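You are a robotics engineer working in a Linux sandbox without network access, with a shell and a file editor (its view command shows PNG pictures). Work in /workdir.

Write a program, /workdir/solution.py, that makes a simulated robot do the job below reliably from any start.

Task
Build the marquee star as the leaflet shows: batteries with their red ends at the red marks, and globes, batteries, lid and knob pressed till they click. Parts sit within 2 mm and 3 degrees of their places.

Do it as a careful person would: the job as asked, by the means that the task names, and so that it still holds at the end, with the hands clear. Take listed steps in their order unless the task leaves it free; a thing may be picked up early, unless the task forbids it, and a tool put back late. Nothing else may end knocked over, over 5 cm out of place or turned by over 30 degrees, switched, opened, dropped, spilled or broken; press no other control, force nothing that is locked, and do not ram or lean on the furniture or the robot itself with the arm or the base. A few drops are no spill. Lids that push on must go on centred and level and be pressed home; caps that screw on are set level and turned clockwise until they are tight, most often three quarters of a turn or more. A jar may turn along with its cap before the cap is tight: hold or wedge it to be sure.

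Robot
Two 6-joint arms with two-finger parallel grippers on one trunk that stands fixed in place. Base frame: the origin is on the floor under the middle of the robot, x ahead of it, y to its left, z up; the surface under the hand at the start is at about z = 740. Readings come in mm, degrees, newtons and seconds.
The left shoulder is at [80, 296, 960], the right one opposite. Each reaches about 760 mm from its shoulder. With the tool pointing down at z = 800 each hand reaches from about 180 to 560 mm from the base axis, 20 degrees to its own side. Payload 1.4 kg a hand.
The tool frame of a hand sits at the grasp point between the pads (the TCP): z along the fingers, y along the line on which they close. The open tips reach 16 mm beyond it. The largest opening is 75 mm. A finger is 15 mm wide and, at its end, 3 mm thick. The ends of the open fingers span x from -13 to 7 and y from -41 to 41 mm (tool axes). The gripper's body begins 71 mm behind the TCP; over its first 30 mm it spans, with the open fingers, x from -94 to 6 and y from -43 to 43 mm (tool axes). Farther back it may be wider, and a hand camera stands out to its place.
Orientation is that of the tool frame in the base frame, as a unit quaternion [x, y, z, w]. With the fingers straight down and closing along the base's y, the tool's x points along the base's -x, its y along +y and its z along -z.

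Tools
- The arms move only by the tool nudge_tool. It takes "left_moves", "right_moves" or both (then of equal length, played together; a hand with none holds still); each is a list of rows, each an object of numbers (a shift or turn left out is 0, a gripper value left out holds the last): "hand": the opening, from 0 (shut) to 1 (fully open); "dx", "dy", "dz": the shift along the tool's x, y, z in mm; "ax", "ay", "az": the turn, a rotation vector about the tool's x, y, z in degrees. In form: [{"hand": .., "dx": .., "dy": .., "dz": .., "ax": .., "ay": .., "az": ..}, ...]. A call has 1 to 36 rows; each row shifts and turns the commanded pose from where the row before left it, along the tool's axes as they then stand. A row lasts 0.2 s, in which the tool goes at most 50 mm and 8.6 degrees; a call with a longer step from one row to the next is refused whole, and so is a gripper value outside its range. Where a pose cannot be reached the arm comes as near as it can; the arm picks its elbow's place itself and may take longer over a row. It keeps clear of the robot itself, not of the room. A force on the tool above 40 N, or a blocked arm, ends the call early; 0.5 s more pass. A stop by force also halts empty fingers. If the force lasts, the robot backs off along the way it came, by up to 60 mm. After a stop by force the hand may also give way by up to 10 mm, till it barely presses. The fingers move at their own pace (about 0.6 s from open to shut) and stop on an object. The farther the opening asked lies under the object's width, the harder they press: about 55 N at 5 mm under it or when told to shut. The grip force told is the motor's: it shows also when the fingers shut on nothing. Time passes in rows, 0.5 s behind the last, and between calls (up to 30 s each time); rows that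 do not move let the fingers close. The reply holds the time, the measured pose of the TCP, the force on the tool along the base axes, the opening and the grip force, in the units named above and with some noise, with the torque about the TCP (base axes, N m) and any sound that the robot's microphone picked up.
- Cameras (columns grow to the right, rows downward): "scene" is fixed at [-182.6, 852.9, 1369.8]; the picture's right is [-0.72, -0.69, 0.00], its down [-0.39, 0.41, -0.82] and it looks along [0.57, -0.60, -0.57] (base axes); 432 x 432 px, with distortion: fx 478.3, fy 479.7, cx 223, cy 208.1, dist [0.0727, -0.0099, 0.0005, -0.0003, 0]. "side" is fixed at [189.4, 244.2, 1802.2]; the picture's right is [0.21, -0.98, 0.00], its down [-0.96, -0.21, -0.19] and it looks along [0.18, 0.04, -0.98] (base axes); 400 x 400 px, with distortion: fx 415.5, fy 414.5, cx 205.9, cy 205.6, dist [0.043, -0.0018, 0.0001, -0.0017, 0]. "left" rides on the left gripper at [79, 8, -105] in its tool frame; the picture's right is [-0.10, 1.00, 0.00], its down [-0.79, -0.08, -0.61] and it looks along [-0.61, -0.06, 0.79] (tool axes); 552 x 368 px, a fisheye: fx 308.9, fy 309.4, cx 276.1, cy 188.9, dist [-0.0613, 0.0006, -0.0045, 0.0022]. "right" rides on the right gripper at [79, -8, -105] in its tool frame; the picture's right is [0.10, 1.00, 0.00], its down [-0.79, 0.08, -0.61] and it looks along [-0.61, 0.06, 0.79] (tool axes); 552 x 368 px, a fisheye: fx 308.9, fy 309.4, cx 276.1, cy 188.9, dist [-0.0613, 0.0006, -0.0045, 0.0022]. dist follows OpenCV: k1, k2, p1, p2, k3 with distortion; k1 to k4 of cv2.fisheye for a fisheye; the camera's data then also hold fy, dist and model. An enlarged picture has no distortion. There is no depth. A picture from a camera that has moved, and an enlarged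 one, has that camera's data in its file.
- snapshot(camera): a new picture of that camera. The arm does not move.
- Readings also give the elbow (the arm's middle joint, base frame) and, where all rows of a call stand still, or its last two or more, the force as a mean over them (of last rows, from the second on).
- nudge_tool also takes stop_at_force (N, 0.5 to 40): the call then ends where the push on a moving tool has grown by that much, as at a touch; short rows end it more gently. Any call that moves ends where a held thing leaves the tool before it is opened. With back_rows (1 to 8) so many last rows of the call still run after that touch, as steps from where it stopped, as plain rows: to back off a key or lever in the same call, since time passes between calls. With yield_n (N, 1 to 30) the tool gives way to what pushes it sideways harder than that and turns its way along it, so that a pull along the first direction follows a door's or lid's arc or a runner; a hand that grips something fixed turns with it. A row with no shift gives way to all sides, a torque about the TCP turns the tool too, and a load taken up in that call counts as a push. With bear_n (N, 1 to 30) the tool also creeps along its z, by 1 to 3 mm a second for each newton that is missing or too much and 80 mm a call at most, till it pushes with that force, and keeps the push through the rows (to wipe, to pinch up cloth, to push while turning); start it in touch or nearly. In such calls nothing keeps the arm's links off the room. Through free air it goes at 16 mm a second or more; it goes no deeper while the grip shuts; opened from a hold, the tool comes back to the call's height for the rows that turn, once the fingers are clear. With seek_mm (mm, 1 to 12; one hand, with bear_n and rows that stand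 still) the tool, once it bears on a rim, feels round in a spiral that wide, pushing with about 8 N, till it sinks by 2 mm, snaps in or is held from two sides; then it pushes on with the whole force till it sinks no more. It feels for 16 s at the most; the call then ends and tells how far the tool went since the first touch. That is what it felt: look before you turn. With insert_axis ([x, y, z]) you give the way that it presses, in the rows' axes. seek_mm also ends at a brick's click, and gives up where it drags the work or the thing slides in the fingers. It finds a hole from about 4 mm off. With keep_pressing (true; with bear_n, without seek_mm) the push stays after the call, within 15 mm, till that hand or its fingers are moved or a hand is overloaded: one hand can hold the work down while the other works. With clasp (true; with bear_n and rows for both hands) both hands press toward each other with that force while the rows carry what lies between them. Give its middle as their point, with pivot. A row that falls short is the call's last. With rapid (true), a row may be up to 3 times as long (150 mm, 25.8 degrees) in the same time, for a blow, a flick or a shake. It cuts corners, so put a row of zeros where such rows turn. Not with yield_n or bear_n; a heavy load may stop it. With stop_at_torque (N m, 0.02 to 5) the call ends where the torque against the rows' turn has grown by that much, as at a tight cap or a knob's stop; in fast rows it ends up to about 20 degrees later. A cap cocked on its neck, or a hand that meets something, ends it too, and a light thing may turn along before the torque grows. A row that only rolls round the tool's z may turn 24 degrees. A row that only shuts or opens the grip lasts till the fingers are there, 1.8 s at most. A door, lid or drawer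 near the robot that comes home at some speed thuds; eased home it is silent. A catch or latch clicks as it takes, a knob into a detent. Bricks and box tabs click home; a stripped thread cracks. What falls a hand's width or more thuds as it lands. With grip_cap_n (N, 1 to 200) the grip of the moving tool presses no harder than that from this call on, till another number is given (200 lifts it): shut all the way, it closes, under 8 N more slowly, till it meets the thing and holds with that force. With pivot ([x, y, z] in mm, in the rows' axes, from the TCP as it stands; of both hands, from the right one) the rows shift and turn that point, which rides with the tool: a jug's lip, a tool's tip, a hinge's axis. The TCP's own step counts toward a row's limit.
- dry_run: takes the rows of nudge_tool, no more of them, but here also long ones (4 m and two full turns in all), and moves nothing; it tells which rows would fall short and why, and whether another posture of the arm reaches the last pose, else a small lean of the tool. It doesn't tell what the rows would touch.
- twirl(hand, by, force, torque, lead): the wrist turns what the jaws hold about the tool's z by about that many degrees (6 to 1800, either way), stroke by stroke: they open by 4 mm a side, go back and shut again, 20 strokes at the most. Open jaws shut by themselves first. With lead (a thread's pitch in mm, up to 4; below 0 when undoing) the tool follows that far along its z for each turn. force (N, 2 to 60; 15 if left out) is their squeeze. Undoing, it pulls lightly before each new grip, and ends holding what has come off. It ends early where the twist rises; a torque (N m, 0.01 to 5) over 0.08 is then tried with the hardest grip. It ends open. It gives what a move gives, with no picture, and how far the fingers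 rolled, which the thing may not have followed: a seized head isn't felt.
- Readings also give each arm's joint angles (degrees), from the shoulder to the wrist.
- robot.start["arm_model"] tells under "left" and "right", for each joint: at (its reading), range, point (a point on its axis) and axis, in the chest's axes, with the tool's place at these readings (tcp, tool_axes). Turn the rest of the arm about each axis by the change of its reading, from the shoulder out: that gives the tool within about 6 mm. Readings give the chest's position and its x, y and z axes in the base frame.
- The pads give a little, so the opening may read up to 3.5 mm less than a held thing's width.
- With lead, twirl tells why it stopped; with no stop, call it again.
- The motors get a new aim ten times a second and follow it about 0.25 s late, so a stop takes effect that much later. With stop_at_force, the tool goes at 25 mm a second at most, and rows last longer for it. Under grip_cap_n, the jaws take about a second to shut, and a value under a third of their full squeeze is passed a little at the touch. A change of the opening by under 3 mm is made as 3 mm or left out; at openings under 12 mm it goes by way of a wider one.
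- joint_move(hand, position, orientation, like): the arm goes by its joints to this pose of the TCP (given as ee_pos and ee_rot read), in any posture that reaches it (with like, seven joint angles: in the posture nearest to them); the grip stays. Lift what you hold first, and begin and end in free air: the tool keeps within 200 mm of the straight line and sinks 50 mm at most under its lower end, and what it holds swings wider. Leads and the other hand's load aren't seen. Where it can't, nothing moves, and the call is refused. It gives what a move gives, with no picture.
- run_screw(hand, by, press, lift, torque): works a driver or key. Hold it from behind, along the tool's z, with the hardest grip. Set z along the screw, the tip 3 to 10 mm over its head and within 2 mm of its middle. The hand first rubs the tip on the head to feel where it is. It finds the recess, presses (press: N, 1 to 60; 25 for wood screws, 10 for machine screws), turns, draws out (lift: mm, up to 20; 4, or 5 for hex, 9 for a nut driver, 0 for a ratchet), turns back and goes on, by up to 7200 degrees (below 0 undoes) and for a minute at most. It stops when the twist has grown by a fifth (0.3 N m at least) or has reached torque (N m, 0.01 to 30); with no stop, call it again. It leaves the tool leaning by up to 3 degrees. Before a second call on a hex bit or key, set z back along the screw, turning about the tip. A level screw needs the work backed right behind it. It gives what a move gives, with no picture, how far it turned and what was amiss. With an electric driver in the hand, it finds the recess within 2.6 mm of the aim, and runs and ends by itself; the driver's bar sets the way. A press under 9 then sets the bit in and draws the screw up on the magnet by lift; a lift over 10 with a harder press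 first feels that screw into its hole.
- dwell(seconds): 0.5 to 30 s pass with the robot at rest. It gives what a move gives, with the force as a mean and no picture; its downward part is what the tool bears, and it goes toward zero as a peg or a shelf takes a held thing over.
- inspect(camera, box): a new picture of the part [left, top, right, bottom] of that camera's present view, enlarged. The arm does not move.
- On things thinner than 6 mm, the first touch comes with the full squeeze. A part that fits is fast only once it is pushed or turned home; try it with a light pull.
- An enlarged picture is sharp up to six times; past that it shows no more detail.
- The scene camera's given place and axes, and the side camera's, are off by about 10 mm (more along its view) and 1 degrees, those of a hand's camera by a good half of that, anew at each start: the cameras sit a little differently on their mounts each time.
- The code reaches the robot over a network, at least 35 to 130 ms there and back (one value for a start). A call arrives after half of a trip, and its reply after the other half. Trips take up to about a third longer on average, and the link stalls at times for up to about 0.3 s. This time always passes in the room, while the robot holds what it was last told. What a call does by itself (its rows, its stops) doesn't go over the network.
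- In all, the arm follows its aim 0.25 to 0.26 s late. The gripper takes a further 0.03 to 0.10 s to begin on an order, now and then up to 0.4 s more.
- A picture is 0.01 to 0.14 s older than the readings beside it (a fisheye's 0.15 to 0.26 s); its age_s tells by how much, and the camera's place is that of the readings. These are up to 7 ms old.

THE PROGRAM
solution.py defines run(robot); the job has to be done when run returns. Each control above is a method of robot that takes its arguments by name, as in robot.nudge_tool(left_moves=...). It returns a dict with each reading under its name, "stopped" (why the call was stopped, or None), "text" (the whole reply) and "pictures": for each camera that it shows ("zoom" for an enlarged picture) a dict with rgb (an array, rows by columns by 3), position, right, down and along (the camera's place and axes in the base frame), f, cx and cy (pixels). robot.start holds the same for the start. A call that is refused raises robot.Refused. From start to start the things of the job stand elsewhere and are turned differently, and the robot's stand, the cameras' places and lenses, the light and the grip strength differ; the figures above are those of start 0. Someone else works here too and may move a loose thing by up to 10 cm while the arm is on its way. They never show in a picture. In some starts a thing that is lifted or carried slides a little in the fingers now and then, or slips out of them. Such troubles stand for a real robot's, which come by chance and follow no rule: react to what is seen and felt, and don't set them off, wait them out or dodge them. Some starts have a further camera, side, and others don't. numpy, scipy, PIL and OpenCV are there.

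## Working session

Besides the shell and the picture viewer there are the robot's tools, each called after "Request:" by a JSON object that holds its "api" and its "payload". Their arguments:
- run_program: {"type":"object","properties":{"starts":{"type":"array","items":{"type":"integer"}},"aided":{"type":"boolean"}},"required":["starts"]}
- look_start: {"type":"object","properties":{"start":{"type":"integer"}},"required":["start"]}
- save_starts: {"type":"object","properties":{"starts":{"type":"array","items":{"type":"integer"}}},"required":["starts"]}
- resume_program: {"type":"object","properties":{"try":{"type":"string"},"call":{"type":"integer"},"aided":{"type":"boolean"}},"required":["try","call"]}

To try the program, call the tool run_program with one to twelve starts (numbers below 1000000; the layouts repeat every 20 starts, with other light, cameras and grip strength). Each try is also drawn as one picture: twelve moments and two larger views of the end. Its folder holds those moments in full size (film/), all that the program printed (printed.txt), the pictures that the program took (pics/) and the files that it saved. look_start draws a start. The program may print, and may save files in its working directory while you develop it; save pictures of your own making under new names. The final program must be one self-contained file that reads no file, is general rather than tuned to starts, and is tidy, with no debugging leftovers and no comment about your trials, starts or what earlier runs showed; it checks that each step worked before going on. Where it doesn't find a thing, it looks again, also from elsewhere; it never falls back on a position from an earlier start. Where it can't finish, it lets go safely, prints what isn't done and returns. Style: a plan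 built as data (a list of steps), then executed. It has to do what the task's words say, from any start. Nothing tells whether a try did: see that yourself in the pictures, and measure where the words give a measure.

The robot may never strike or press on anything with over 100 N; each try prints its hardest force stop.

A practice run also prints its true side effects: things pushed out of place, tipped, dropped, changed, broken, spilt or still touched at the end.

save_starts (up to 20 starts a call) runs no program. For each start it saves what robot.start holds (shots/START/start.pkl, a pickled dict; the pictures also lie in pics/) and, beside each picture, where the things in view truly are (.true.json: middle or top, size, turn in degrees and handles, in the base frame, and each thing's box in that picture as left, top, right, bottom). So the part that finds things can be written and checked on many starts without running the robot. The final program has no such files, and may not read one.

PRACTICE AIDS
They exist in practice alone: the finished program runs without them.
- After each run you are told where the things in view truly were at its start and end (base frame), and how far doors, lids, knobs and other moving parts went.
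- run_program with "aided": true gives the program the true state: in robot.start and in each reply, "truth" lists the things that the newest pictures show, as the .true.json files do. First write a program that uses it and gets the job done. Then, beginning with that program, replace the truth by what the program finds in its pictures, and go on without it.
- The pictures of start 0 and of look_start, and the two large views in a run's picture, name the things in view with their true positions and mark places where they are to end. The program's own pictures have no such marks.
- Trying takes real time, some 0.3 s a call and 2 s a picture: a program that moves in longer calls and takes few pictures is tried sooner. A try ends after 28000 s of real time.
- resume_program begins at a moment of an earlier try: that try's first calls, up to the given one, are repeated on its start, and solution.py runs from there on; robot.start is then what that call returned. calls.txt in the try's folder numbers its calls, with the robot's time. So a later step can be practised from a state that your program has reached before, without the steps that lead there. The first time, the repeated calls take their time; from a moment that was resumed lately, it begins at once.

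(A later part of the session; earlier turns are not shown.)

```bash
cd /workdir && cat dev/m3_vision.py
```

```text
# ----------------------------------------------------------------------------
# Pictures: the outlines of the models are fitted to the edges in them
# ----------------------------------------------------------------------------

class View:
    """A picture with its lens. Points are given in the camera's frame (right, down, along)."""

    def __init__(self, picture):
        self.image = np.asarray(picture['rgb'], np.float32)
        self.size = np.array(self.image.shape[1::-1])
        self.focal = np.array([picture['f'], picture.get('fy', picture['f'])])
        self.centre = np.array([picture['cx'], picture['cy']])
        self.fisheye = picture.get('model') == 'fisheye'
        self.bend = picture.get('dist', np.zeros(4))

    def stretch(self, angle):
        return angle * (1 + sum(k * angle ** (2 * i + 2) for i, k in enumerate(self.bend[:4])))

    def project(self, points):
        points = np.asarray(points, float)
        if self.fisheye:
            off = np.hypot(points[..., :1], points[..., 1:2]) + 1e-9
            flat = points[..., :2] / off * self.stretch(np.minimum(np.arctan2(off, points[..., 2:]), 1.3))
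        else:
            flat = points[..., :2] / np.maximum(points[..., 2:], 1e-3)
        return flat * self.focal + self.centre

    def rays(self, pixels):
        flat = (np.asarray(pixels, float) - self.centre) / self.focal
        off = np.hypot(flat[..., :1], flat[..., 1:]) + 1e-9
        table = np.linspace(0, 1.3, 300)
        angle = np.interp(off, self.stretch(table), table) if self.fisheye else np.arctan(off)
        return np.concatenate([flat / off * np.sin(angle), np.cos(angle)], -1)

    def holds(self, pixels, margin=0.0):
        inside = ((pixels >= margin) & (pixels <= self.size - 1 - margin)).all(-1)
        return inside & (np.linalg.norm((pixels - self.centre) / self.focal, axis=-1) < 0.93 if self.fisheye else True)

    def colours(self, pixels):
        grid = pixels.astype(np.float32)
        return cv2.remap(self.image, grid[..., 0], grid[..., 1], cv2.INTER_LINEAR, borderMode=cv2.BORDER_REPLICATE)


def cast(bodies, rays):
    """For each ray, the number of the first solid met among all bodies' solids, or -1."""
    nearest, first, number = np.full(len(rays), np.inf), np.full(len(rays), -1), 0
    for solids, place in bodies:
        eye, local = inv(place)[:3, 3], rays @ place[:3, :3]
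        to = np.array([solid.middle for solid in solids]) - eye
        reached = (to @ local.T) ** 2 >= ((to * to).sum(1) - [solid.radius ** 2 for solid in solids])[:, None]
        for i in np.flatnonzero(reached.any(1)):
            near = np.flatnonzero(reached[i])
            depth = solids[i].depths(eye, local[near])
            closer = depth < nearest[near]
            nearest[near[closer]], first[near[closer]] = depth[closer], number + i
        number += len(solids)
    return first


def trace(view, solid, place, spacing):
    """Points along a solid's outline (its own frame), their pixels and the outward normals there."""
    corners = solid.corners(inv(place)[:3, 3])
    seen = apply(place, corners)
    if seen[:, 2].min() < 3:
        return np.zeros((0, 3)), np.zeros((0, 2)), np.zeros((0, 2))
    flat = seen[:, :2] / seen[:, 2:] * view.focal[0]
    ring = cv2.convexHull(flat.astype(np.float32), returnPoints=False)[:, 0]
    after = np.roll(ring, -1)
    lengths = np.linalg.norm(flat[after] - flat[ring], axis=1) + 1e-9
    ends = np.cumsum(lengths)
    count = int(np.clip(ends[-1] / spacing, 8, 600))
    at = (np.arange(count) + 0.5) * ends[-1] / count
    side = np.searchsorted(ends, at)
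    a, b = ring[side], after[side]
    share = 1 - (ends[side] - at) / lengths[side]
    share = share * seen[a, 2] / (share * seen[a, 2] + (1 - share) * seen[b, 2])
    points = corners[a] + share[:, None] * (corners[b] - corners[a])
    pixels = view.project(apply(place, points))
    tangent = view.project(apply(place, points + 1e-3 * (corners[b] - corners[a]))) - pixels
    normals = np.c_[tangent[:, 1], -tangent[:, 0]] / (np.linalg.norm(tangent, axis=1)[:, None] + 1e-15)
    keep = view.holds(pixels, 3)
    return points[keep], pixels[keep], normals[keep]


def tone(colours):
    return np.log(np.asarray(colours, np.float32) + 12)


def likeness(steps, expected):
    """How well steps of tone (last axis: the colours) match the expected one, from 0 to 1.

    The more two paints differ in hue, the less it counts which of them is lit more brightly.
    """
    light = expected.mean(-1, keepdims=True)
    hue = np.linalg.norm(expected - light, axis=-1, keepdims=True)
    dimming = 1 - np.clip(np.abs(light) / (2.5 * hue + 1e-6), 0.2, 1)
    steps, expected = steps - dimming * steps.mean(-1, keepdims=True), expected - dimming * light
    size = np.linalg.norm(expected, axis=-1) + 1e-6
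    agree = np.maximum((steps * expected).sum(-1), 0) / size
    strength = agree / size * (agree / (np.linalg.norm(steps, axis=-1) + 1e-6)) ** 3
    return strength / (strength + 0.35)


class Outline:
    """The visible edges of a model, each with the step of tone that is expected across it."""

    def __init__(self, view, solids, place, others=(), backdrop='table', spacing=4.0):
        traced = [(i, *trace(view, s, place, spacing)) for i, s in enumerate(solids) if s.traced]
        owner = np.concatenate([np.full(len(t[1]), t[0]) for t in traced])
        points, pixels, normals = (np.concatenate([t[k] for t in traced]) for k in (1, 2, 3))
        bodies = [(solids, place), *others]
        paints = np.array([s.paint for body, _ in bodies for s in body] + [backdrop])
        probes = pixels + np.array([-2.2, -0.3, 0.3, 2.2])[:, None, None] * normals
        deep, inner, outer, far = cast(bodies, view.rays(probes.reshape(-1, 2))).reshape(4, -1)
        tones = tone([PAINTS[p] for p in paints])
        steps = tones[inner] - tones[outer]
        keep = ((inner == owner) & (paints[deep] == paints[inner]) & (paints[far] == paints[outer])
                & (np.linalg.norm(steps, axis=1) > 0.12))
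        self.view, self.tones, self.steps = view, tones[owner[keep]], steps[keep]
        self.shaded = self.steps - 0.55 * (paints[inner] == 'white')[keep, None]
        self.points, self.pixels, self.normals = points[keep], pixels[keep], normals[keep]

    def __len__(self):
        return len(self.points)

    def hue_miss(self):
        """How far the hue just inside the edges is from that of the paints."""
        off = tone(self.view.colours((self.pixels - 3 * self.normals)[None])[0]) - self.tones
        return norm(np.median(off - off.mean(1, keepdims=True), axis=0))

    def profiles(self, reach):
        """Colours across each edge, and how well each offset looks like the expected step."""
        offsets = np.arange(-reach - 4, reach + 5.0)
        across = self.pixels[:, None] + offsets[:, None] * self.normals[:, None]
        along = (self.normals[:, ::-1] * [1, -1])[:, None]
        colours = sum(self.view.colours(across + k * along) for k in (-1.5, 0, 1.5)) / 3
        t = tone(colours)
        steps = (t[:, 1:-7] + t[:, 2:-6] + t[:, 3:-5] - t[:, 5:-3] - t[:, 6:-2] - t[:, 7:-1]) / 3
        score = np.maximum(likeness(steps, self.steps[:, None]), likeness(steps, self.shaded[:, None]))
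        return colours, score * self.view.holds(across[:, 4:-4], 1)

    def find(self, reach):
        """The offset of the best edge along each normal, to a fraction of a pixel, and its quality."""
        colours, score = self.profiles(reach)
        offsets, rows = np.arange(-reach, reach + 1.0), np.arange(len(self))
        peaks = (score >= np.roll(score, 1, 1)) & (score >= np.roll(score, -1, 1))
        best = np.argmax(score * peaks * np.exp(-0.5 * (offsets / (0.8 * reach)) ** 2), axis=1)
        near = colours[rows[:, None], best[:, None] + np.arange(1, 8)]
        rise = np.einsum('nlc,nc->nl', np.diff(near, axis=1), near[:, -2] - near[:, 1])
        rise = np.maximum(rise - 0.15 * rise.max(1, keepdims=True), 1e-9)
        return offsets[best] + rise @ np.arange(-2.5, 3) / rise.sum(1), score[rows, best]

    def best_shift(self, reach):
        """The shift of the whole outline, within reach pixels, that meets the most edges."""
        pace = max(1, reach // 24)
        score = self.profiles(int(1.5 * reach) + 1)[1]
        score = cv2.dilate(score.astype(np.float32), np.ones((1, 2 * max(pace, reach // 12) + 1)))
        grid = np.arange(-reach, reach + 1, pace)
        shifts = np.stack(np.meshgrid(grid, grid), -1).reshape(-1, 2)
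        columns = np.rint(self.normals @ shifts.T).astype(int) + score.shape[1] // 2
        total = np.take_along_axis(score, columns, 1).mean(0) * (1 - 0.1 * (shifts ** 2).sum(1) / reach ** 2)
        return shifts[np.argmax(total)]


class Fit:
    """A model's pose, found in a picture from a guess that may be off by reach (mm).

    spread says how far it may shift (mm) and turn (degrees) along the given axes. share is the part of the
    expected edges that the picture bears out, length how much edge there was to see (mm). Blur may swell
    or shrink the whole outline a little, which is the seventh unknown.
    """

    def __init__(self, view, camera, solids, guess, spread, others=(), reach=4.0, axes=np.eye(3)):
        self.place, self.share, self.length, self.support, self.hue_miss = guess, 0.0, 0.0, -np.inf, np.inf
        back = inv(camera)
        others = [(body, back @ place) for body, place in others]
        outline = Outline(view, solids, back @ guess, others)
        if len(outline) < 10:
            return
        self.frame = pose(apply(guess, outline.points.mean(0)), axes)
        before, after = back @ self.frame, inv(self.frame) @ guess
        middle = before[:3, 3]
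        across = view.project(middle + swing(UP, middle).T[:2]) - view.project(middle)
        scale = np.sqrt(abs(np.linalg.det(across)))
        prior, x = np.diag(1 / np.r_[spread, 0.2 + 0.06 * scale] ** 2), np.zeros(7)
        reach = int(np.clip(reach * scale, 3, 160))
        if reach > 8:
            aim = view.rays(view.project(middle) + outline.best_shift(reach)) * norm(middle)
            x[:3] = before[:3, :3].T @ (aim - middle)
            reach = max(6, reach // 2)
        for reach in (reach, max(4, reach // 2), max(4, reach // 4), 3):
            outline = Outline(view, solids, before @ twist(x) @ after, others)
            if len(outline) < 10:
                return
            offsets, quality = outline.find(reach)
            targets = outline.pixels + offsets[:, None] * outline.normals
            worth = np.clip((quality - 0.15) / 0.4, 0, 1) * min(1.0, 60 / len(outline))

            def misses(x):
                pixels = view.project(apply(before @ twist(x) @ after, outline.points))
                return ((pixels - targets) * outline.normals).sum(1) + x[6]

            slopes = np.array([(misses(x + e) - misses(x - e)) / 0.02 for e in 0.01 * np.eye(7)]).T
            for width in reach * np.array([0.6, 0.4, 0.3, 0.25]):
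                miss = misses(x)
                weight = worth / (1 + (miss / width) ** 2) ** 2 / (0.3 + 0.08 * reach) ** 2
                stiffness = slopes.T @ (weight[:, None] * slopes) + prior
                x = x - np.linalg.solve(stiffness, slopes.T @ (weight * miss) + prior @ x)
        self.place, self.outline, self.targets = self.frame @ twist(x) @ after, outline, targets
        self.good = (np.abs(misses(x)) < max(1.3, 0.25 * scale)) & (quality > 0.2)
        self.share, self.length = float(self.good.mean()), 4.0 * len(outline) / scale
        self.support = (2 * self.share - 1) * self.length
        self.covariance, self.shot = np.linalg.inv(stiffness), (view, camera)
        self.hue_miss, self.swell = outline.hue_miss(), -x[6] / scale


def scan(view, camera, solids, period, floor, backdrop, hidden, count):
    """Likely poses of a model that lies level anywhere in the picture, by laying its plan over a plan view."""
    size = max(norm(s.middle[:2]) + s.radius for s in solids)
    cell = float(np.clip(size / 30, 1.3, 4.0))
    above = View({'rgb': np.zeros((1000, 1000, 3)), 'f': 1e4, 'cx': 500, 'cy': 500})
    plan = Outline(above, solids, pose([0, 0, 5e3], rx(180)), backdrop=backdrop, spacing=max(4, size / 4))
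    low = plan.points[:, 2] < plan.points[:, 2].min() + 25
    points, normals, steps = plan.points[low], plan.normals[low] * [1, -1], plan.steps[low]
    height = floor + points[:, 2].mean()

    corner = np.maximum(camera[:2, 3] - 520, WORKTOP[0])
    shape = ((np.minimum(camera[:2, 3] + 520, WORKTOP[1]) - corner) / cell).astype(int)
    ground = np.concatenate([corner + cell * np.moveaxis(np.indices(shape), 0, -1), np.full((*shape, 1), height)], -1)
    pixels = view.project(apply(inv(camera), ground))
    clear = view.holds(pixels, 2)
    clear[clear] = ~hidden[tuple(pixels[clear].astype(int).T[::-1])]
    if not clear.any():
        return []
    window = tuple(slice(i.min(), i.max() + 1) for i in np.nonzero(clear))
    ground, pixels, clear = ground[window], pixels[window], cv2.erode(clear[window].astype(np.uint8), np.ones((5, 5)))
    tones = cv2.GaussianBlur(tone(view.colours(pixels)), (0, 0), 1.2)
    slopes = [cv2.Sobel(tones, -1, *order, scale=0.45) for order in ((0, 1), (1, 0))]
    pad = int(size / cell) + 2
    expected, sort = np.unique(steps.round(3), axis=0, return_inverse=True)

    @functools.cache
    def field(kind, eighth):
        dx, dy = polar(1, 22.5 * eighth).astype(np.float32)
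        return np.pad(likeness(-dx * slopes[0] - dy * slopes[1], expected[kind]) * clear, pad)

    yaws = np.linspace(0, period, int(np.ceil(period / max(4, 170 * cell / size))), endpoint=False) if period else [0]
    scores = np.zeros((len(yaws), *clear.shape), np.float32)
    for score, yaw in zip(scores, yaws):
        R = rz(yaw)[:2, :2]
        for (i, j), normal, kind in zip(np.rint(points[:, :2] @ R.T / cell).astype(int) + pad, normals @ R.T, sort):
            score += field(kind, round(heading(normal) / 22.5) % 16)[i:i + len(clear), j:j + clear.shape[1]]
    best = scores.max(0) / len(points)
    peaks = np.argwhere((best >= cv2.dilate(best, np.ones((9, 9)))) & (best > 0.12))
    peaks = sorted(peaks, key=lambda p: -best[tuple(p)])[:count]
    return [(best[i, j], pose([*ground[i, j, :2], floor], rz(yaws[scores[:, i, j].argmax()]))) for i, j in peaks]
```

```bash
cd /workdir && cat dev/m4_models.py dev/m5_kin.py
```

```text
# ----------------------------------------------------------------------------
# The things of the job and the hand (mm)
# ----------------------------------------------------------------------------

TABLE = 740.0
WORKTOP = np.array([[-60.0, -700.0], [850.0, 850.0]])
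FELT = 6.0
SOCKETS = [polar(54, a) for a in STAR_POINTS]
SLOTS = [(-14, y) for y in (-109, -127, -145)]
SHAFT = (45.9, -126.8)
CRADLES = [(-60, y) for y in (-99, -55, -11)]


def backboard():
    """x across the star, y toward its top point; the battery box lies below the star, its red marks toward +x."""
    solids = star(108.3, 57.4, 2.7, 3, 'board') + star(99.7, 52.9, 3, 9.4, 'board')
    solids += [prism([(-56, -70), (64, -70), (64, -155), (62.5, -158.4), (59, -159.8), (-51, -159.8), (-54.5, -158.4),
                      (-56, -155)], 2.7, 3, 'board'),
               block((-50, 50), (-71, -40), (2.7, 3), 'board')]
    for at in SOCKETS:
        solids += [lathe([(5.8, 9.4), (5.8, 17.8), (4.7, 19.8)], 'black', pose([*at, 0])),
                   lathe([(2.26, 19), (2.26, 22.2)], 'lamp', pose([*at, 0]))]
    xs, ys = np.array([-48.9, 20.9]), np.array([-155.2, -98.5])
    solids.append(block(xs, ys, (3, 5.6), 'black'))
    for end, inward in enumerate((1, -1)):
        solids += [block((xs[end], xs[end] + 8.9 * inward), ys, (3, 14), 'black'),
                   block(xs, (ys[end], ys[end] + 2.9 * inward), (3, 14), 'black'),
                   block(xs, (-127 + 8 * inward, -127 + 10 * inward), (3, 12), 'black', False)]
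    for _, y in SLOTS:
        solids.append(block((-6.1, 6.2), (y - 5.2, y + 5.2), (5, 5.7), 'red'))
        solids += [block((x - dx, x + dx), (y - dy, y + dy), (5, 5.75), 'white')
                   for x, dx, dy in ((0, 3.1, 0.6), (0, 0.6, 3.1), (-30.4, 3, 0.6))]
    return solids + [lathe([(7.9, 3), (7.9, 9.2)], 'black', pose([*SHAFT, 0])),
                     lathe([(3, 9), (3, 20), (2, 22)], 'black', pose([*SHAFT, 0]), False)]


def tray():
    """The inner walls lie in shade, so the dark felt seems to reach up to the top of the frame."""
    solids = [block((-124, 124), (-134, 134), (0, FELT), 'felt', False)]
    for k in (-1, 1):
        solids += [block((124 * k, 130 * k), (-140, 140), (11.9, 12), 'table'),
                   block((-130, 130), (134 * k, 140 * k), (11.9, 12), 'table'),
                   block((124 * k, 125 * k), (-134, 134), (FELT, 11.9), 'felt', False),
                   block((-124, 124), (134 * k, 135 * k), (FELT, 11.9), 'felt', False)]
    return solids


def holders():
    """The pegs for the globes and the cradles for the batteries, in their tray's frame."""
    pegs = [lathe([(4.5, FELT), (4.5, 11)], 'felt', pose([x, y, 0]))
            for x, y in ((-70, 95), (0, 95), (70, 95), (-35, 40), (35, 40))]
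    return pegs + [block((x + dx - 3, x + dx + 3), (y + 7.5 * k, y + 11.5 * k), (FELT, 18), 'wood')
                   for x, y in CRADLES for dx in (-14, 14) for k in (-1, 1)]


def liner():
    holes = [lathe([(7.6, 2), (7.6, 2.55)], 'black', pose([*at, 0]), False) for at in SOCKETS]
    return star(99.4, 52.6, 0, 2.5, 'gold') + holes + [lathe([(12, 2.5), (12, 17), (10.8, 18.5)], 'pink')]


def rim():
    return [prism([polar(107.8, a), polar(57.3, a + k), polar(53.8, a + k), polar(101.3, a)], 0, 26, 'teal')
            for a in STAR_POINTS for k in (-36, 36)]


def globe(paint):
    return [Ball(12.3, paint), lathe([(8.9, -6), (8.9, -17.6)], paint)]


def battery():
    along = pose(R=ry(90))
    return [lathe([(7.1, -25), (7.1, 9.8)], 'white', along), lathe([(7.1, 9.8), (7.1, 23.5)], 'red', along),
            lathe([(2.6, 23.5), (2.6, 25)], 'steel', along, False)]


def lid():
    return [block((-35, 35), (-28.5, 28.5), (0, 8.3), 'black'), block((-13, 13), (-3, 3), (8, 18), 'black')]


def knob():
    return [lathe([(9, 0), (9, 14.7), (7.7, 16)], 'pink')]


def leaflet():
    return [Solid([(x, y, z) for x in (-210, 210) for y, z in ((0, 0), (3, 0), (134, 265), (137, 265))], 'white')]


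def shirt():
    return [block((-92, 92), (-112, 112), (0, 42), 'mint')]


# The hand in the tool's frame, as sections: z, the ends in x and the ends in y (a finger's from its pad).
FINGER = [(16.1, -7.1, 6.5, -0.15, 2.3), (-5, -25.5, 6.5, 0.3, 6.2), (-30, -53, 6.5, 0, 16), (-44, -94, 6.5, 0, 25),
          (-65, -94, 6.5, 0, 25)]
PALM = [(-52, -94, 8, -45, 45), (-100, -94, 8, -45, 45)]
WRIST = [(-100, -88, 0, -44, 44), (-270, -88, 0, -44, 44)]
CAMERA = [(-96, 82, 92, -24, 24), (-117, 60, 109, -24, 24), (-140, 0, 92, -24, 24)]


def tapered(sections, side=1, traced=False):
    rings = [[(x, side * y, z) for x in (x0, x1) for y in (y0, y1)] for z, x0, x1, y0, y1 in sections]
    return [Solid(a + b, 'hand', traced and a is rings[0]) for a, b in zip(rings, rings[1:])]


def lattice(sections, spacing, side=1):
    """Points on the skin of a tapered body."""
    points = []
    for a, b in itertools.pairwise(np.array(sections, float)):
        for z, x0, x1, y0, y1 in np.linspace(a, b, int(np.abs(b - a).max() / spacing) + 2):
            xs, ys = (np.linspace(u, v, int((v - u) / (2 * spacing)) + 2) for u, v in ((x0, x1), (y0, y1)))
            points += [(x, side * y, z) for x in xs for y in ys if x in (x0, x1) or y in (y0, y1)]
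    return np.unique(points, axis=0)


FINGERS = {side: tapered(FINGER, side, True) for side in (-1, 1)}
FINGER_POINTS = {side: np.r_[lattice(FINGER[:2], 4, side), lattice(FINGER[1:4], 10, side)] for side in (-1, 1)}
BODY = tapered(PALM)
BODY_POINTS = np.r_[lattice(PALM, 25), lattice(WRIST, 45), lattice(CAMERA, 20)]


def hand_bodies(tool, width):
    return [(FINGERS[side], tool @ pose([0, side * width / 2, 0])) for side in (-1, 1)] + [(BODY, tool)]


def hand_points(width):
    return np.concatenate([FINGER_POINTS[side] + [0, side * width / 2, 0] for side in (-1, 1)] + [BODY_POINTS])


# ----------------------------------------------------------------------------
# Kinematics, for one set of joint angles or for many at once
# ----------------------------------------------------------------------------

SIDES = {'left': -1, 'right': 1}
SHOULDERS = {name: np.array([60.0, -300.0 * side, 960.0]) for name, side in SIDES.items()}
JOINT_LIMITS = np.array([[-120, -30, 24, -86, 15, -114], [120, 115, 165, 86, 165, 114]], float)
SHOULDER_OFFSET, UPPER_ARM, WRIST_LINK = 20.0, 264.0, 74.0
FOREARM, FOREARM_BEND = np.hypot(245, 60), np.arctan2(60, 245)
WRIST_TO_TOOL = np.array([44.0, 0.0, 166.3])


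def tool_at(name, joints):
    side, q = SIDES[name], np.radians(joints).T
    yaw, forearm, pitch = side * q[0], q[1] + q[2] - FOREARM_BEND, q[1] + q[2] + q[3] - np.pi
    out = SHOULDER_OFFSET + UPPER_ARM * np.sin(q[1]) + FOREARM * np.sin(forearm) - WRIST_LINK * np.sin(pitch)
    up = UPPER_ARM * np.cos(q[1]) + FOREARM * np.cos(forearm) - WRIST_LINK * np.cos(pitch)
    wrist = Rotation.from_euler('YXZ', np.stack([pitch, side * (np.pi / 2 - q[4]), -side * q[5]], -1))
    T = np.zeros((*np.shape(yaw), 4, 4))
    T[..., :3, :3] = (Rotation.from_rotvec(np.multiply.outer(yaw, UP)) * wrist).as_matrix() @ DOWN
    T[..., :3, 3] = SHOULDERS[name] + np.stack([out * np.cos(yaw), out * np.sin(yaw), up], -1)
    T[..., :3, 3] += T[..., :3, :3] @ WRIST_TO_TOOL
    T[..., 3, 3] = 1
    return T


def joints_for(name, T):
    """Beyond its reach the arm comes out stretched, which lies outside the joint limits."""
    side, R = SIDES[name], T[..., :3, :3]
    x, y, z = (T[..., :3, 3] - R @ WRIST_TO_TOOL - SHOULDERS[name]).T
    yaw = np.arctan2(y, x)
    M = Rotation.from_rotvec(np.multiply.outer(-yaw, UP)).as_matrix() @ R @ DOWN
    pitch, roll = np.arctan2(M[..., 0, 2], M[..., 2, 2]), -np.arcsin(np.clip(M[..., 1, 2], -1, 1))
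    spin = np.arctan2(M[..., 1, 0], M[..., 1, 1])
    out, up = np.hypot(x, y) - SHOULDER_OFFSET + WRIST_LINK * np.sin(pitch), z + WRIST_LINK * np.cos(pitch)
    elbow = np.arccos(np.clip((out ** 2 + up ** 2 - UPPER_ARM ** 2 - FOREARM ** 2) / (2 * UPPER_ARM * FOREARM), -1, 1))
    second = np.arctan2(out, up) - np.arctan2(FOREARM * np.sin(elbow), UPPER_ARM + FOREARM * np.cos(elbow))
    third = elbow + FOREARM_BEND
    return np.degrees(np.stack([side * yaw, second, third, pitch + np.pi - second - third,
                                np.pi / 2 - side * roll, -side * spin], -1))


def jacobian(name, joints):
    """The shift of the TCP (mm) for a degree of each joint."""
    return (tool_at(name, joints + 0.01 * np.eye(6))[:, :3, 3] - tool_at(name, joints)[:3, 3]).T / 0.01


def sag(joints):
    """What the links droop beyond the motors' readings under their own weight (degrees)."""
    q = np.radians(joints)
    return np.multiply.outer(np.sin(q[..., 1]), [0, 0.57, 0, 0, 0, 0]) + np.multiply.outer(
        np.sin(q[..., 1:4].sum(-1)), [0, 0, 0.3, 0.8, 0, 0])


def raised(T, height):
    return shifted(T, height * UP)
```

```bash
cd /workdir && cat dev/m6_world.py dev/m7_arm.py
```

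```text
# ----------------------------------------------------------------------------
# What is known of the things, and how the hand can get at them
# ----------------------------------------------------------------------------

HOVER = 40.0
SLACK = 9.0         # how much wider than a part the fingers open


def grasps(width, spots, depths, leans=range(-36, 37, 6)):
    """Tool poses in a part's frame: each spot (a pose) lies between the pads, a depth beyond the TCP."""
    return [(width, spot @ pose(R=ry(lean) @ DOWN) @ pose([0, 0, -depth]))
            for spot in spots for depth in depths for lean in leans]


def spun(at, angles):
    return np.array([pose(at, rz(angle)) for angle in angles])


def wall_spots():
    notch = polar(55.5, 54)
    walls = [unit(polar(104.5, 54 + k) - notch) for k in (-36, 36)]
    return [spot for wall in walls for along in (20, 28)
            for spot in spun([*(notch + along * wall), 20], heading(wall) + np.array([0, 180]))]


class Kind:
    """period is the turn about z after which it looks the same, 0 for round things; rest the height of its origin
    over what it lies on; entry the height over its seat at which it begins to go in."""

    def __init__(self, name, solids, period=360, rest=0.0, entry=0.0, holds=()):
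        self.name, self.solids, self.period, self.rest, self.entry = name, solids, period, rest, entry
        self.widths, self.grasps = (np.array([hold[k] for hold in holds]) for k in (0, 1))
        self.twins = spun((0, 0, 0), np.arange(0, 360, period or 10))
        self.points = np.concatenate([solid.points for solid in solids])
        self.radius = np.linalg.norm(self.points[:, :2], axis=1).max()
        self.small = self.radius < 60


BOARD = Kind('backboard', backboard())
TRAY = Kind('tray', tray(), 180)
HOLDERS = Kind('holders', holders())
LEAFLET = Kind('leaflet', leaflet())
SHIRT = Kind('shirt', shirt(), 180)
FAR_HALF = Kind('far half', [Solid([(x, y, z) for x, z in ((470, 0), (850, 0), (600, 270), (850, 270))
                                    for y in (-300, 650)], 'white')])
LINER = Kind('liner', liner(), 72, entry=13, holds=grasps(24, spun((0, 0, 12), range(0, 72, 12)), [11]))
RIM = Kind('rim', rim(), 72, entry=9.5, holds=grasps(3.6, wall_spots(), [10]))
GLOBES = PINK_GLOBE, WHITE_GLOBE = [
    Kind(f'{paint} globe', globe(paint), 0, 12.3, 10, grasps(24.6, [np.eye(4)], [9, 12], range(-120, 121, 5)))
    for paint in ('pink', 'white')]
BATTERY = Kind('battery', battery(), 360, 7.1, 8.5,
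               grasps(50, spun((0, 0, 0), (90, 270)), [12]) + grasps(14.2, spun((0, 0, 0), (0, 180)), [12.5]))
LID = Kind('lid', lid(), 180, entry=6,
           holds=grasps(6, spun((0, 0, 15), [0]), [12, 14]) + grasps(26, spun((0, 0, 15), [90]), [12, 14]))
KNOB = Kind('knob', knob(), 0, entry=13, holds=grasps(18, spun((0, 0, 10), [0]), [10, 13]))
SUPPORTS = (BOARD, TRAY)


class Thing:
    def __init__(self, kind, place):
        self.kind, self.place, self.seat = kind, place, None

    @property
    def position(self):
        return self.place[:3, 3]

    @property
    def body(self):
        return self.kind.solids, self.place


def cells(points):
    """Indices into the height map, which has a cell for each square millimetre."""
    index = np.clip(np.rint(points[..., :2] - WORKTOP[0]), 0, WORKTOP[1] - WORKTOP[0] - 1).astype(np.int32)
    return index[..., 0], index[..., 1]


@functools.lru_cache(64)
def relief(kind, place_bytes):
    """The heights of a thing's solids, each with the window of the height map that it covers."""
    place, patches = np.frombuffer(place_bytes).reshape(4, 4), []
    for solid in kind.solids:
        window = tuple(slice(max(i.min() - 1, 0), i.max() + 1) for i in cells(apply(place, solid.points)))
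        x, y = np.mgrid[window]
        eyes = apply(inv(place), np.stack([x + WORKTOP[0, 0], y + WORKTOP[0, 1], np.full(x.shape, 2e3)], -1))
        patches.append((window, 2e3 - solid.depths(eyes, -place[2, :3])))
    return patches


def disc(radius):
    return (np.hypot(*np.mgrid[-radius:radius + 1, -radius:radius + 1]) <= radius + 0.3).astype(np.uint8)


class Ground:
    """The height of whatever stands on the table."""

    def __init__(self, things):
        self.heights = {0: np.full((WORKTOP[1] - WORKTOP[0]).astype(int), TABLE, np.float32)}
        for thing in things:
            for window, heights in relief(thing.kind, thing.place.tobytes()):
                self.heights[0][window] = np.maximum(self.heights[0][window], heights)

    def under(self, points, margin=0):
        if margin not in self.heights:
            self.heights[margin] = cv2.dilate(self.heights[0], disc(margin))
        return self.heights[margin][cells(points)]

    def gaps(self, tools, points, margins):
        """For each margin and tool pose, how high the tool's points pass over what lies within that margin."""
        placed = points @ tools[:, :3, :3].transpose(0, 2, 1) + tools[:, None, :3, 3]
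        return [(placed[..., 2] - self.under(placed, margin)).min(1) for margin in margins]


def body_gap(tools, points):
    """How far the tool's points stay from the robot's own stand and shoulders."""
    x, y, z = np.moveaxis(points @ tools[:, :3, :3].transpose(0, 2, 1) + tools[:, None, :3, 3], -1, 0)
    return np.minimum(np.maximum(x - 161, z - 860), np.hypot(x - 60, np.abs(y) - 300) - 44).min(1)


def strain(arm, tools, width, ground):
    """How awkward each tool pose is; inf where the arm can't take it or the hand would hit something."""
    flat, points = tools.reshape(-1, 4, 4), hand_points(width)
    costs, tilt = np.full(len(flat), np.inf), np.degrees(np.arccos(np.clip(-flat[:, 2, 2], -1, 1)))
    left = np.flatnonzero((tilt < 52) & (np.abs(flat[:, 2, 1]) < 0.2))
    if len(left):
        joints = arm.joints_for(flat[left])
        room = np.minimum(arm.room(joints), arm.room(arm.joints_for(raised(flat[left], HOVER + 12))))
        left, joints, room = (a[room.min(1) > 0] for a in (left, joints, room))
    if len(left):
        tight, loose = ground.gaps(flat[left], points, (1, 5))
        wide, = ground.gaps(flat[left], points[points[:, 2] < -25], (8,))
        own = np.minimum(body_gap(tool_at(arm.name, joints - arm.bias), points[::3]), body_gap(flat[left], points[::3]) + 7)
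        cost = ((tilt[left] / 35) ** 2 + 8 * np.abs(flat[left, 2, 1]) + 2 * (np.maximum(1 - room / 20, 0) ** 2).sum(1)
                + 0.25 * np.clip(4 - loose, 0, 10) + 0.15 * np.clip(8 - wide, 0, 15) + 0.15 * np.maximum(15 - own, 0))
        costs[left] = np.where((tight > 1) & (own > 0), cost, np.inf)
    return costs.reshape(tools.shape[:-2])


def free_spots(things, kind, ground):
    """Level places with room for a part, on a tray or on the table between the trays and the backboard."""
    supports = [apply(t.place, t.kind.points)[:, :2] for t in things if t.kind in SUPPORTS]
    sides = ConvexHull(np.concatenate(supports)).equations
    grid = np.mgrid[150:650:6, -350:350:6].reshape(2, -1).T
    grid = grid[(grid @ sides[:, :2].T + sides[:, 2]).max(1) < -kind.radius]
    floor, room = ground.under(grid), np.zeros(len(grid))
    for level in (TABLE, TABLE + FELT):
        flat = (np.abs(ground.heights[0] - level) < 1).astype(np.uint8)
        room = np.maximum(room, cv2.distanceTransform(flat, cv2.DIST_L2, 5)[cells(grid)])
    spots = []
    for i in np.argsort(-room):
        if room[i] > kind.radius + 7 and all(norm(grid[i] - spot[:2]) > 45 for spot in spots):
            spots.append(np.array([*grid[i], floor[i]]))
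    return spots


def resting_places(kind, spots):
    if kind in GLOBES:
        attitudes = [pose([0, 0, 17.6])] + [pose([0, 0, kind.rest], rz(yaw) @ ry(90)) for yaw in range(0, 360, 45)]
    else:
        attitudes = spun((0, 0, kind.rest), np.arange(0, kind.period or 1, 30))
    return [pose(spot) @ attitude for spot in spots for attitude in attitudes]


@dataclass
class Leg:
    """One carry: the arm takes the part at one tool pose and lets it go at another, for good if it is the last."""
    arm: object
    width: float
    grasp: np.ndarray
    take: np.ndarray
    put: np.ndarray
    last: bool
    cost: float


def first_leg(arms, things, part, seat):
    """The first leg of the easiest way to bring a part to its seat, by way of places where it is set down."""
    kind, ground = part.kind, Ground([t for t in things if t is not part])

    def holds(place, above=0.0):
        tools = place @ kind.twins[:, None] @ kind.grasps
        costs = np.zeros((len(arms), *tools.shape[:2]))
        for (a, arm), width in itertools.product(enumerate(arms), set(kind.widths)):
            alike = kind.widths == width
            costs[a][:, alike] = strain(arm, raised(tools[:, alike], above), width + SLACK, ground)
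        return costs.min(1), tools[costs.argmin(1), np.arange(len(kind.grasps))]

    def set_downs(place, costs, tools):
        """A globe that is let go leaning a little rocks upright by itself."""
        if kind not in GLOBES or place[2, 2] < 0.9:
            return costs, tools
        depths, ways = np.linalg.norm(kind.grasps[:, :3, 3], axis=1), kind.grasps[:, :3, 2]
        lean = np.degrees(np.arccos(np.clip(ways @ ways.T, -1, 1)))
        extra = np.where((lean < 21) & (np.abs(depths - depths[:, None]) < 0.1), (lean / 14) ** 2, np.inf)
        total = costs[:, None] + extra
        return total.min(2), np.take_along_axis(tools, total.argmin(2)[..., None, None], 1)

    (start, takes), (end, puts) = holds(part.place), holds(seat, 7.0 * (kind is BATTERY))
    total, last = start + 1.5 * end, True
    if total.min() > 4 and np.isfinite(start).any() and kind.small:
        places = resting_places(kind, free_spots(things, kind, ground))
        again = [holds(place) for place in places]
        down = [set_downs(place, *hold) for place, hold in zip(places, again)]
        taking, putting = (np.array([costs.ravel() for costs, _ in table]) for table in (again, down))
        remaining = 3 + (taking + 1.5 * end.ravel()).min(1) if places else []
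        onward = [3 + (costs + putting + remaining[:, None]).min() for costs in taking]
        for place, (costs, tools), rest in zip(places, down, np.minimum(remaining, onward)):
            by_way = start + costs + rest + 0.003 * norm(place[:3, 3] - part.position)
            if by_way.min() < total.min():
                total, puts, last = by_way, tools, False
    a, g = np.unravel_index(total.argmin(), total.shape)
    return Leg(arms[a], kind.widths[g], kind.grasps[g], takes[a, g], puts[a, g], last, total[a, g])


# ----------------------------------------------------------------------------
# An arm. Its joints are soft and stick, so rows are worked out joint by joint
# ----------------------------------------------------------------------------

OPEN = 75.0
DEAD_BAND = np.array([0.25, 0.65, 0.4, 0.35, 0.38, 0.35])      # degrees that a moving joint trails its aim
STIFFNESS = np.array([1200, 1100, 1200, 400, 200, 200])        # N mm a degree
LIFT = np.array([0, -1, 0, 1, 0, 0])
PARKED = np.array([-55, 5, 105, 70, 90, 0])


class Trouble(Exception):
    """Something did not go as planned; the step begins again with a look."""


def camera_of(picture):
    axes = np.array([picture[axis] for axis in ('right', 'down', 'along')]).T
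    return pose(picture['position'], Rotation.from_matrix(axes).as_matrix())


class Arm:
    """bias is what the true joint angles have over their readings, shift how far the whole arm then lies off,
    and mount the camera's pose in the tool's frame."""

    def __init__(self, robot, name):
        self.robot, self.name, self.bias, self.shift, self.load = robot, name, np.zeros(6), np.zeros(3), None
        self.sightings, self.fingertips = [], []
        self.read(robot.start)
        self.aim = self.readings.copy()
        self.lens = View(robot.start['pictures'][name])
        self.mount = self.told_mount = inv(self.tool) @ camera_of(robot.start['pictures'][name])

    @property
    def joints(self):
        return self.readings + self.bias

    @property
    def tool(self):
        return self.tool_at(self.joints)

    @property
    def camera(self):
        return self.tool @ self.mount

    def tool_at(self, joints):
        return shifted(tool_at(self.name, joints), self.shift)

    def joints_for(self, tool):
        return joints_for(self.name, shifted(tool, -self.shift))

    def room(self, joints):
        return np.minimum(joints - JOINT_LIMITS[0], JOINT_LIMITS[1] - joints) - np.abs(self.bias)

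    def read(self, reply):
        angles = np.delete(reply[f'{self.name}_joint angles'], 2)
        J, miss = jacobian(self.name, angles), reply[f'{self.name}_ee_pos'] - tool_at(self.name, angles)[:3, 3]
        self.readings = angles + J.T @ np.linalg.solve(J @ J.T + 11 * np.eye(3), miss) + sag(angles)
        self.width = reply[f'{self.name}_width']
        self.force = np.array(reply.get(f'{self.name}_mean force', reply[f'{self.name}_wrist_force']))
        if self.load:
            part, grasp = self.load
            part.place = self.tool @ inv(grasp)

    def follow(self, path, width=None):
        """Play one row for each set of joint angles. Tells whether a click was heard."""
        if self.room(np.array(path)).min() < min(self.room(self.joints).min(), 0) - 6:
            raise Trouble('the arm cannot reach there')
        aims = np.vstack([self.aim, np.array(path) - self.bias])
        rows = [dict(zip(('dx', 'dy', 'dz', 'ax', 'ay', 'az'), untwist(inv(a) @ b).tolist()))
                for a, b in itertools.pairwise(tool_at(self.name, aims - sag(aims)))]
        if width is not None:
            rows[0]['hand'] = float(np.clip(width / OPEN, 0, 1))
        clicked = False
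        for first in range(0, len(rows), 36):
            reply = self.robot.nudge_tool(**{f'{self.name}_moves': rows[first:first + 36]})
            self.read(reply)
            clicked |= 'click' in reply['text']
            if reply['stopped'] or 'out of reach' in reply['text']:
                self.aim = self.readings.copy()
                raise Trouble(reply['stopped'] or 'the arm fell short')
        self.aim = aims[-1]
        return clicked

    def hold(self, rows=2, width=None):
        return self.follow([self.aim + self.bias] * rows, width)

    def steps(self, corners, pace):
        """Rows from the present aim through some joint angles, none longer than pace (mm)."""
        path = []
        for a, b in itertools.pairwise([self.aim + self.bias, *corners]):
            tools = self.tool_at(np.linspace(a, b, 9))
            longest = max(max(norm(B[:3, 3] - A[:3, 3]), 5.5 * turn_between(A, B)) for A, B in itertools.pairwise(tools))
            path += list(np.linspace(a, b, int(np.ceil(8 * longest / pace - 0.01)) + 1)[1:])
        return path

    def way(self, goal, ground):
        """Rows to some joint angles by the lowest arch that clears everything."""
        points = hand_points(self.width)
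        if self.load:
            part, grasp = self.load
            points = np.r_[points, apply(inv(grasp), part.kind.points)]
        arches = []
        for lift in (0, 2, 4, 7, 10, 14, 20, 28):
            corners = [self.joints, self.joints + lift * LIFT, goal + lift * LIFT, goal]
            tools = self.tool_at(np.concatenate([np.linspace(a, b, n) for (a, b), n in
                                                 zip(itertools.pairwise(corners), (4, 60, 4))]))
            gaps, = ground.gaps(tools, points, (14,))
            slack = [gaps[end] + 0.3 * np.linalg.norm(tools[:, :3, 3] - tools[end, :3, 3], axis=1) for end in (0, -1)]
            arches.append((max((np.minimum(np.minimum(*slack), 20) - 4 - gaps).max(), 0), lift, corners))
            if arches[-1][0] == 0:
                break
        return self.steps(min(arches, key=lambda arch: arch[:2])[2][1:], 30 if self.load else 44)

    def travel(self, goal, ground, width=None):
        self.follow(self.way(goal, ground) + [goal] * 3, width)
        self.aim = self.readings + np.clip(self.aim - self.readings, -DEAD_BAND, DEAD_BAND)

    def descent(self, tool, height):
        """The joint angles along a plumb line down to a pose, and the lead that keeps the joints moving there."""
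        heights = np.r_[np.arange(height, 9, -9), np.arange(min(height, 9), 0, -3), 0]
        line = self.joints_for(np.array([raised(tool, h) for h in heights]))
        side = np.where(self.joints_for(raised(tool, 4)) - line[-1] > 1e-6, -1, 1)
        return line, side * DEAD_BAND

    def approach(self, tool, height, ground=None, width=None):
        """Come down on a pose from a height, with a run-up, so that each joint always arrives from the same side."""
        line, lead = self.descent(tool, height)
        run_up = line[-1] - np.sign(lead) * np.maximum(np.sign(lead) * (line[-1] - line[0]), 0.6)
        path = self.way(run_up - lead, ground) if ground else self.steps([run_up - lead], 20)
        path += [run_up - lead, run_up + lead, (run_up + line[0]) / 2 + lead, *(line + lead), line[-1] + lead]
        self.follow(path + [path[-1]], width)
        lag = self.aim - self.readings - lead
        self.aim = self.aim - (1.0 if ground else 0.6) * lag

    def miss(self, tool, point=(0, 0, 0)):
        """By how much a point that rides with the tool is off from where it would be at that pose."""
        return apply(self.tool, point) - apply(tool, point)

    def settle(self, tool, height, within, point=(0, 0, 0), width=None, again=8, tries=5):
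        """Approach a pose till the hand has come to rest close enough to it."""
        for attempt in range(tries):
            self.approach(tool, height if attempt == 0 else again, width=width)
            miss = self.miss(tool, point)
            note(f'   settle {attempt} {miss} turn {turn_between(self.tool, tool):.2f}')
            if max(norm(miss[:2]), 0.5 * abs(miss[2])) < within * (1 + 0.25 * attempt):
                return
        if norm(miss) > 4:
            raise Trouble('the hand does not get to its place')

    def plumb(self, height, width=None):
        """Go straight up or down from where the hand is."""
        start, moved = self.joints, np.array([0, 1, 1, 1, 0, 0], bool)
        heights = np.linspace(0, 1, int(abs(height) / 6) + 3) ** (1.5 if height > 0 else 1) * height
        line = self.joints_for(np.array([raised(self.tool, h) for h in heights]))
        lead = np.sign(line[1] - start) * DEAD_BAND
        path = np.where(moved, line + lead, self.aim + self.bias)
        return self.follow([*self.steps([path[0]], 20), *path[1:], path[-1]], width)

    def bear(self, force, point=(0, 0, 0), rows=4):
        """Push with a force (N, base axes) at a point that rides with the tool, or relax if it is nought."""
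        ends = apply(self.tool, point), *(apply(T, point) for T in self.tool_at(self.joints + 0.01 * np.eye(6)))
        torques = (np.array(ends[1:]) - ends[0]) @ force / np.radians(0.01)
        goal = self.joints + torques / STIFFNESS + DEAD_BAND * np.tanh(torques / STIFFNESS / DEAD_BAND)
        return self.follow([*np.linspace(self.aim + self.bias, goal, rows + 1)[1:], goal, goal])

    def grip(self, width):
        self.hold(5, width)

    def picture(self, points=None):
        """A picture from the hand, enlarged on some points if given, and its camera's pose."""
        if points is None:
            return View(self.robot.snapshot(camera=self.name)['pictures'][self.name]), self.camera
        pixels = self.lens.project(apply(inv(self.camera), points))
        low, high = (np.clip(end, 0, self.lens.size) for end in (pixels.min(0), pixels.max(0)))
        least = 45 * self.lens.focal[0] / norm(np.mean(points, 0) - self.camera[:3, 3])
        half = np.clip(max((high - low).max() / 2, least), 46, self.lens.size / 2)
        middle = np.clip((low + high) / 2, half, self.lens.size - half)
        box = np.r_[middle - half, middle + half].astype(int).tolist()
        return View(self.robot.inspect(camera=self.name, box=box)['pictures']['zoom']), self.camera
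```

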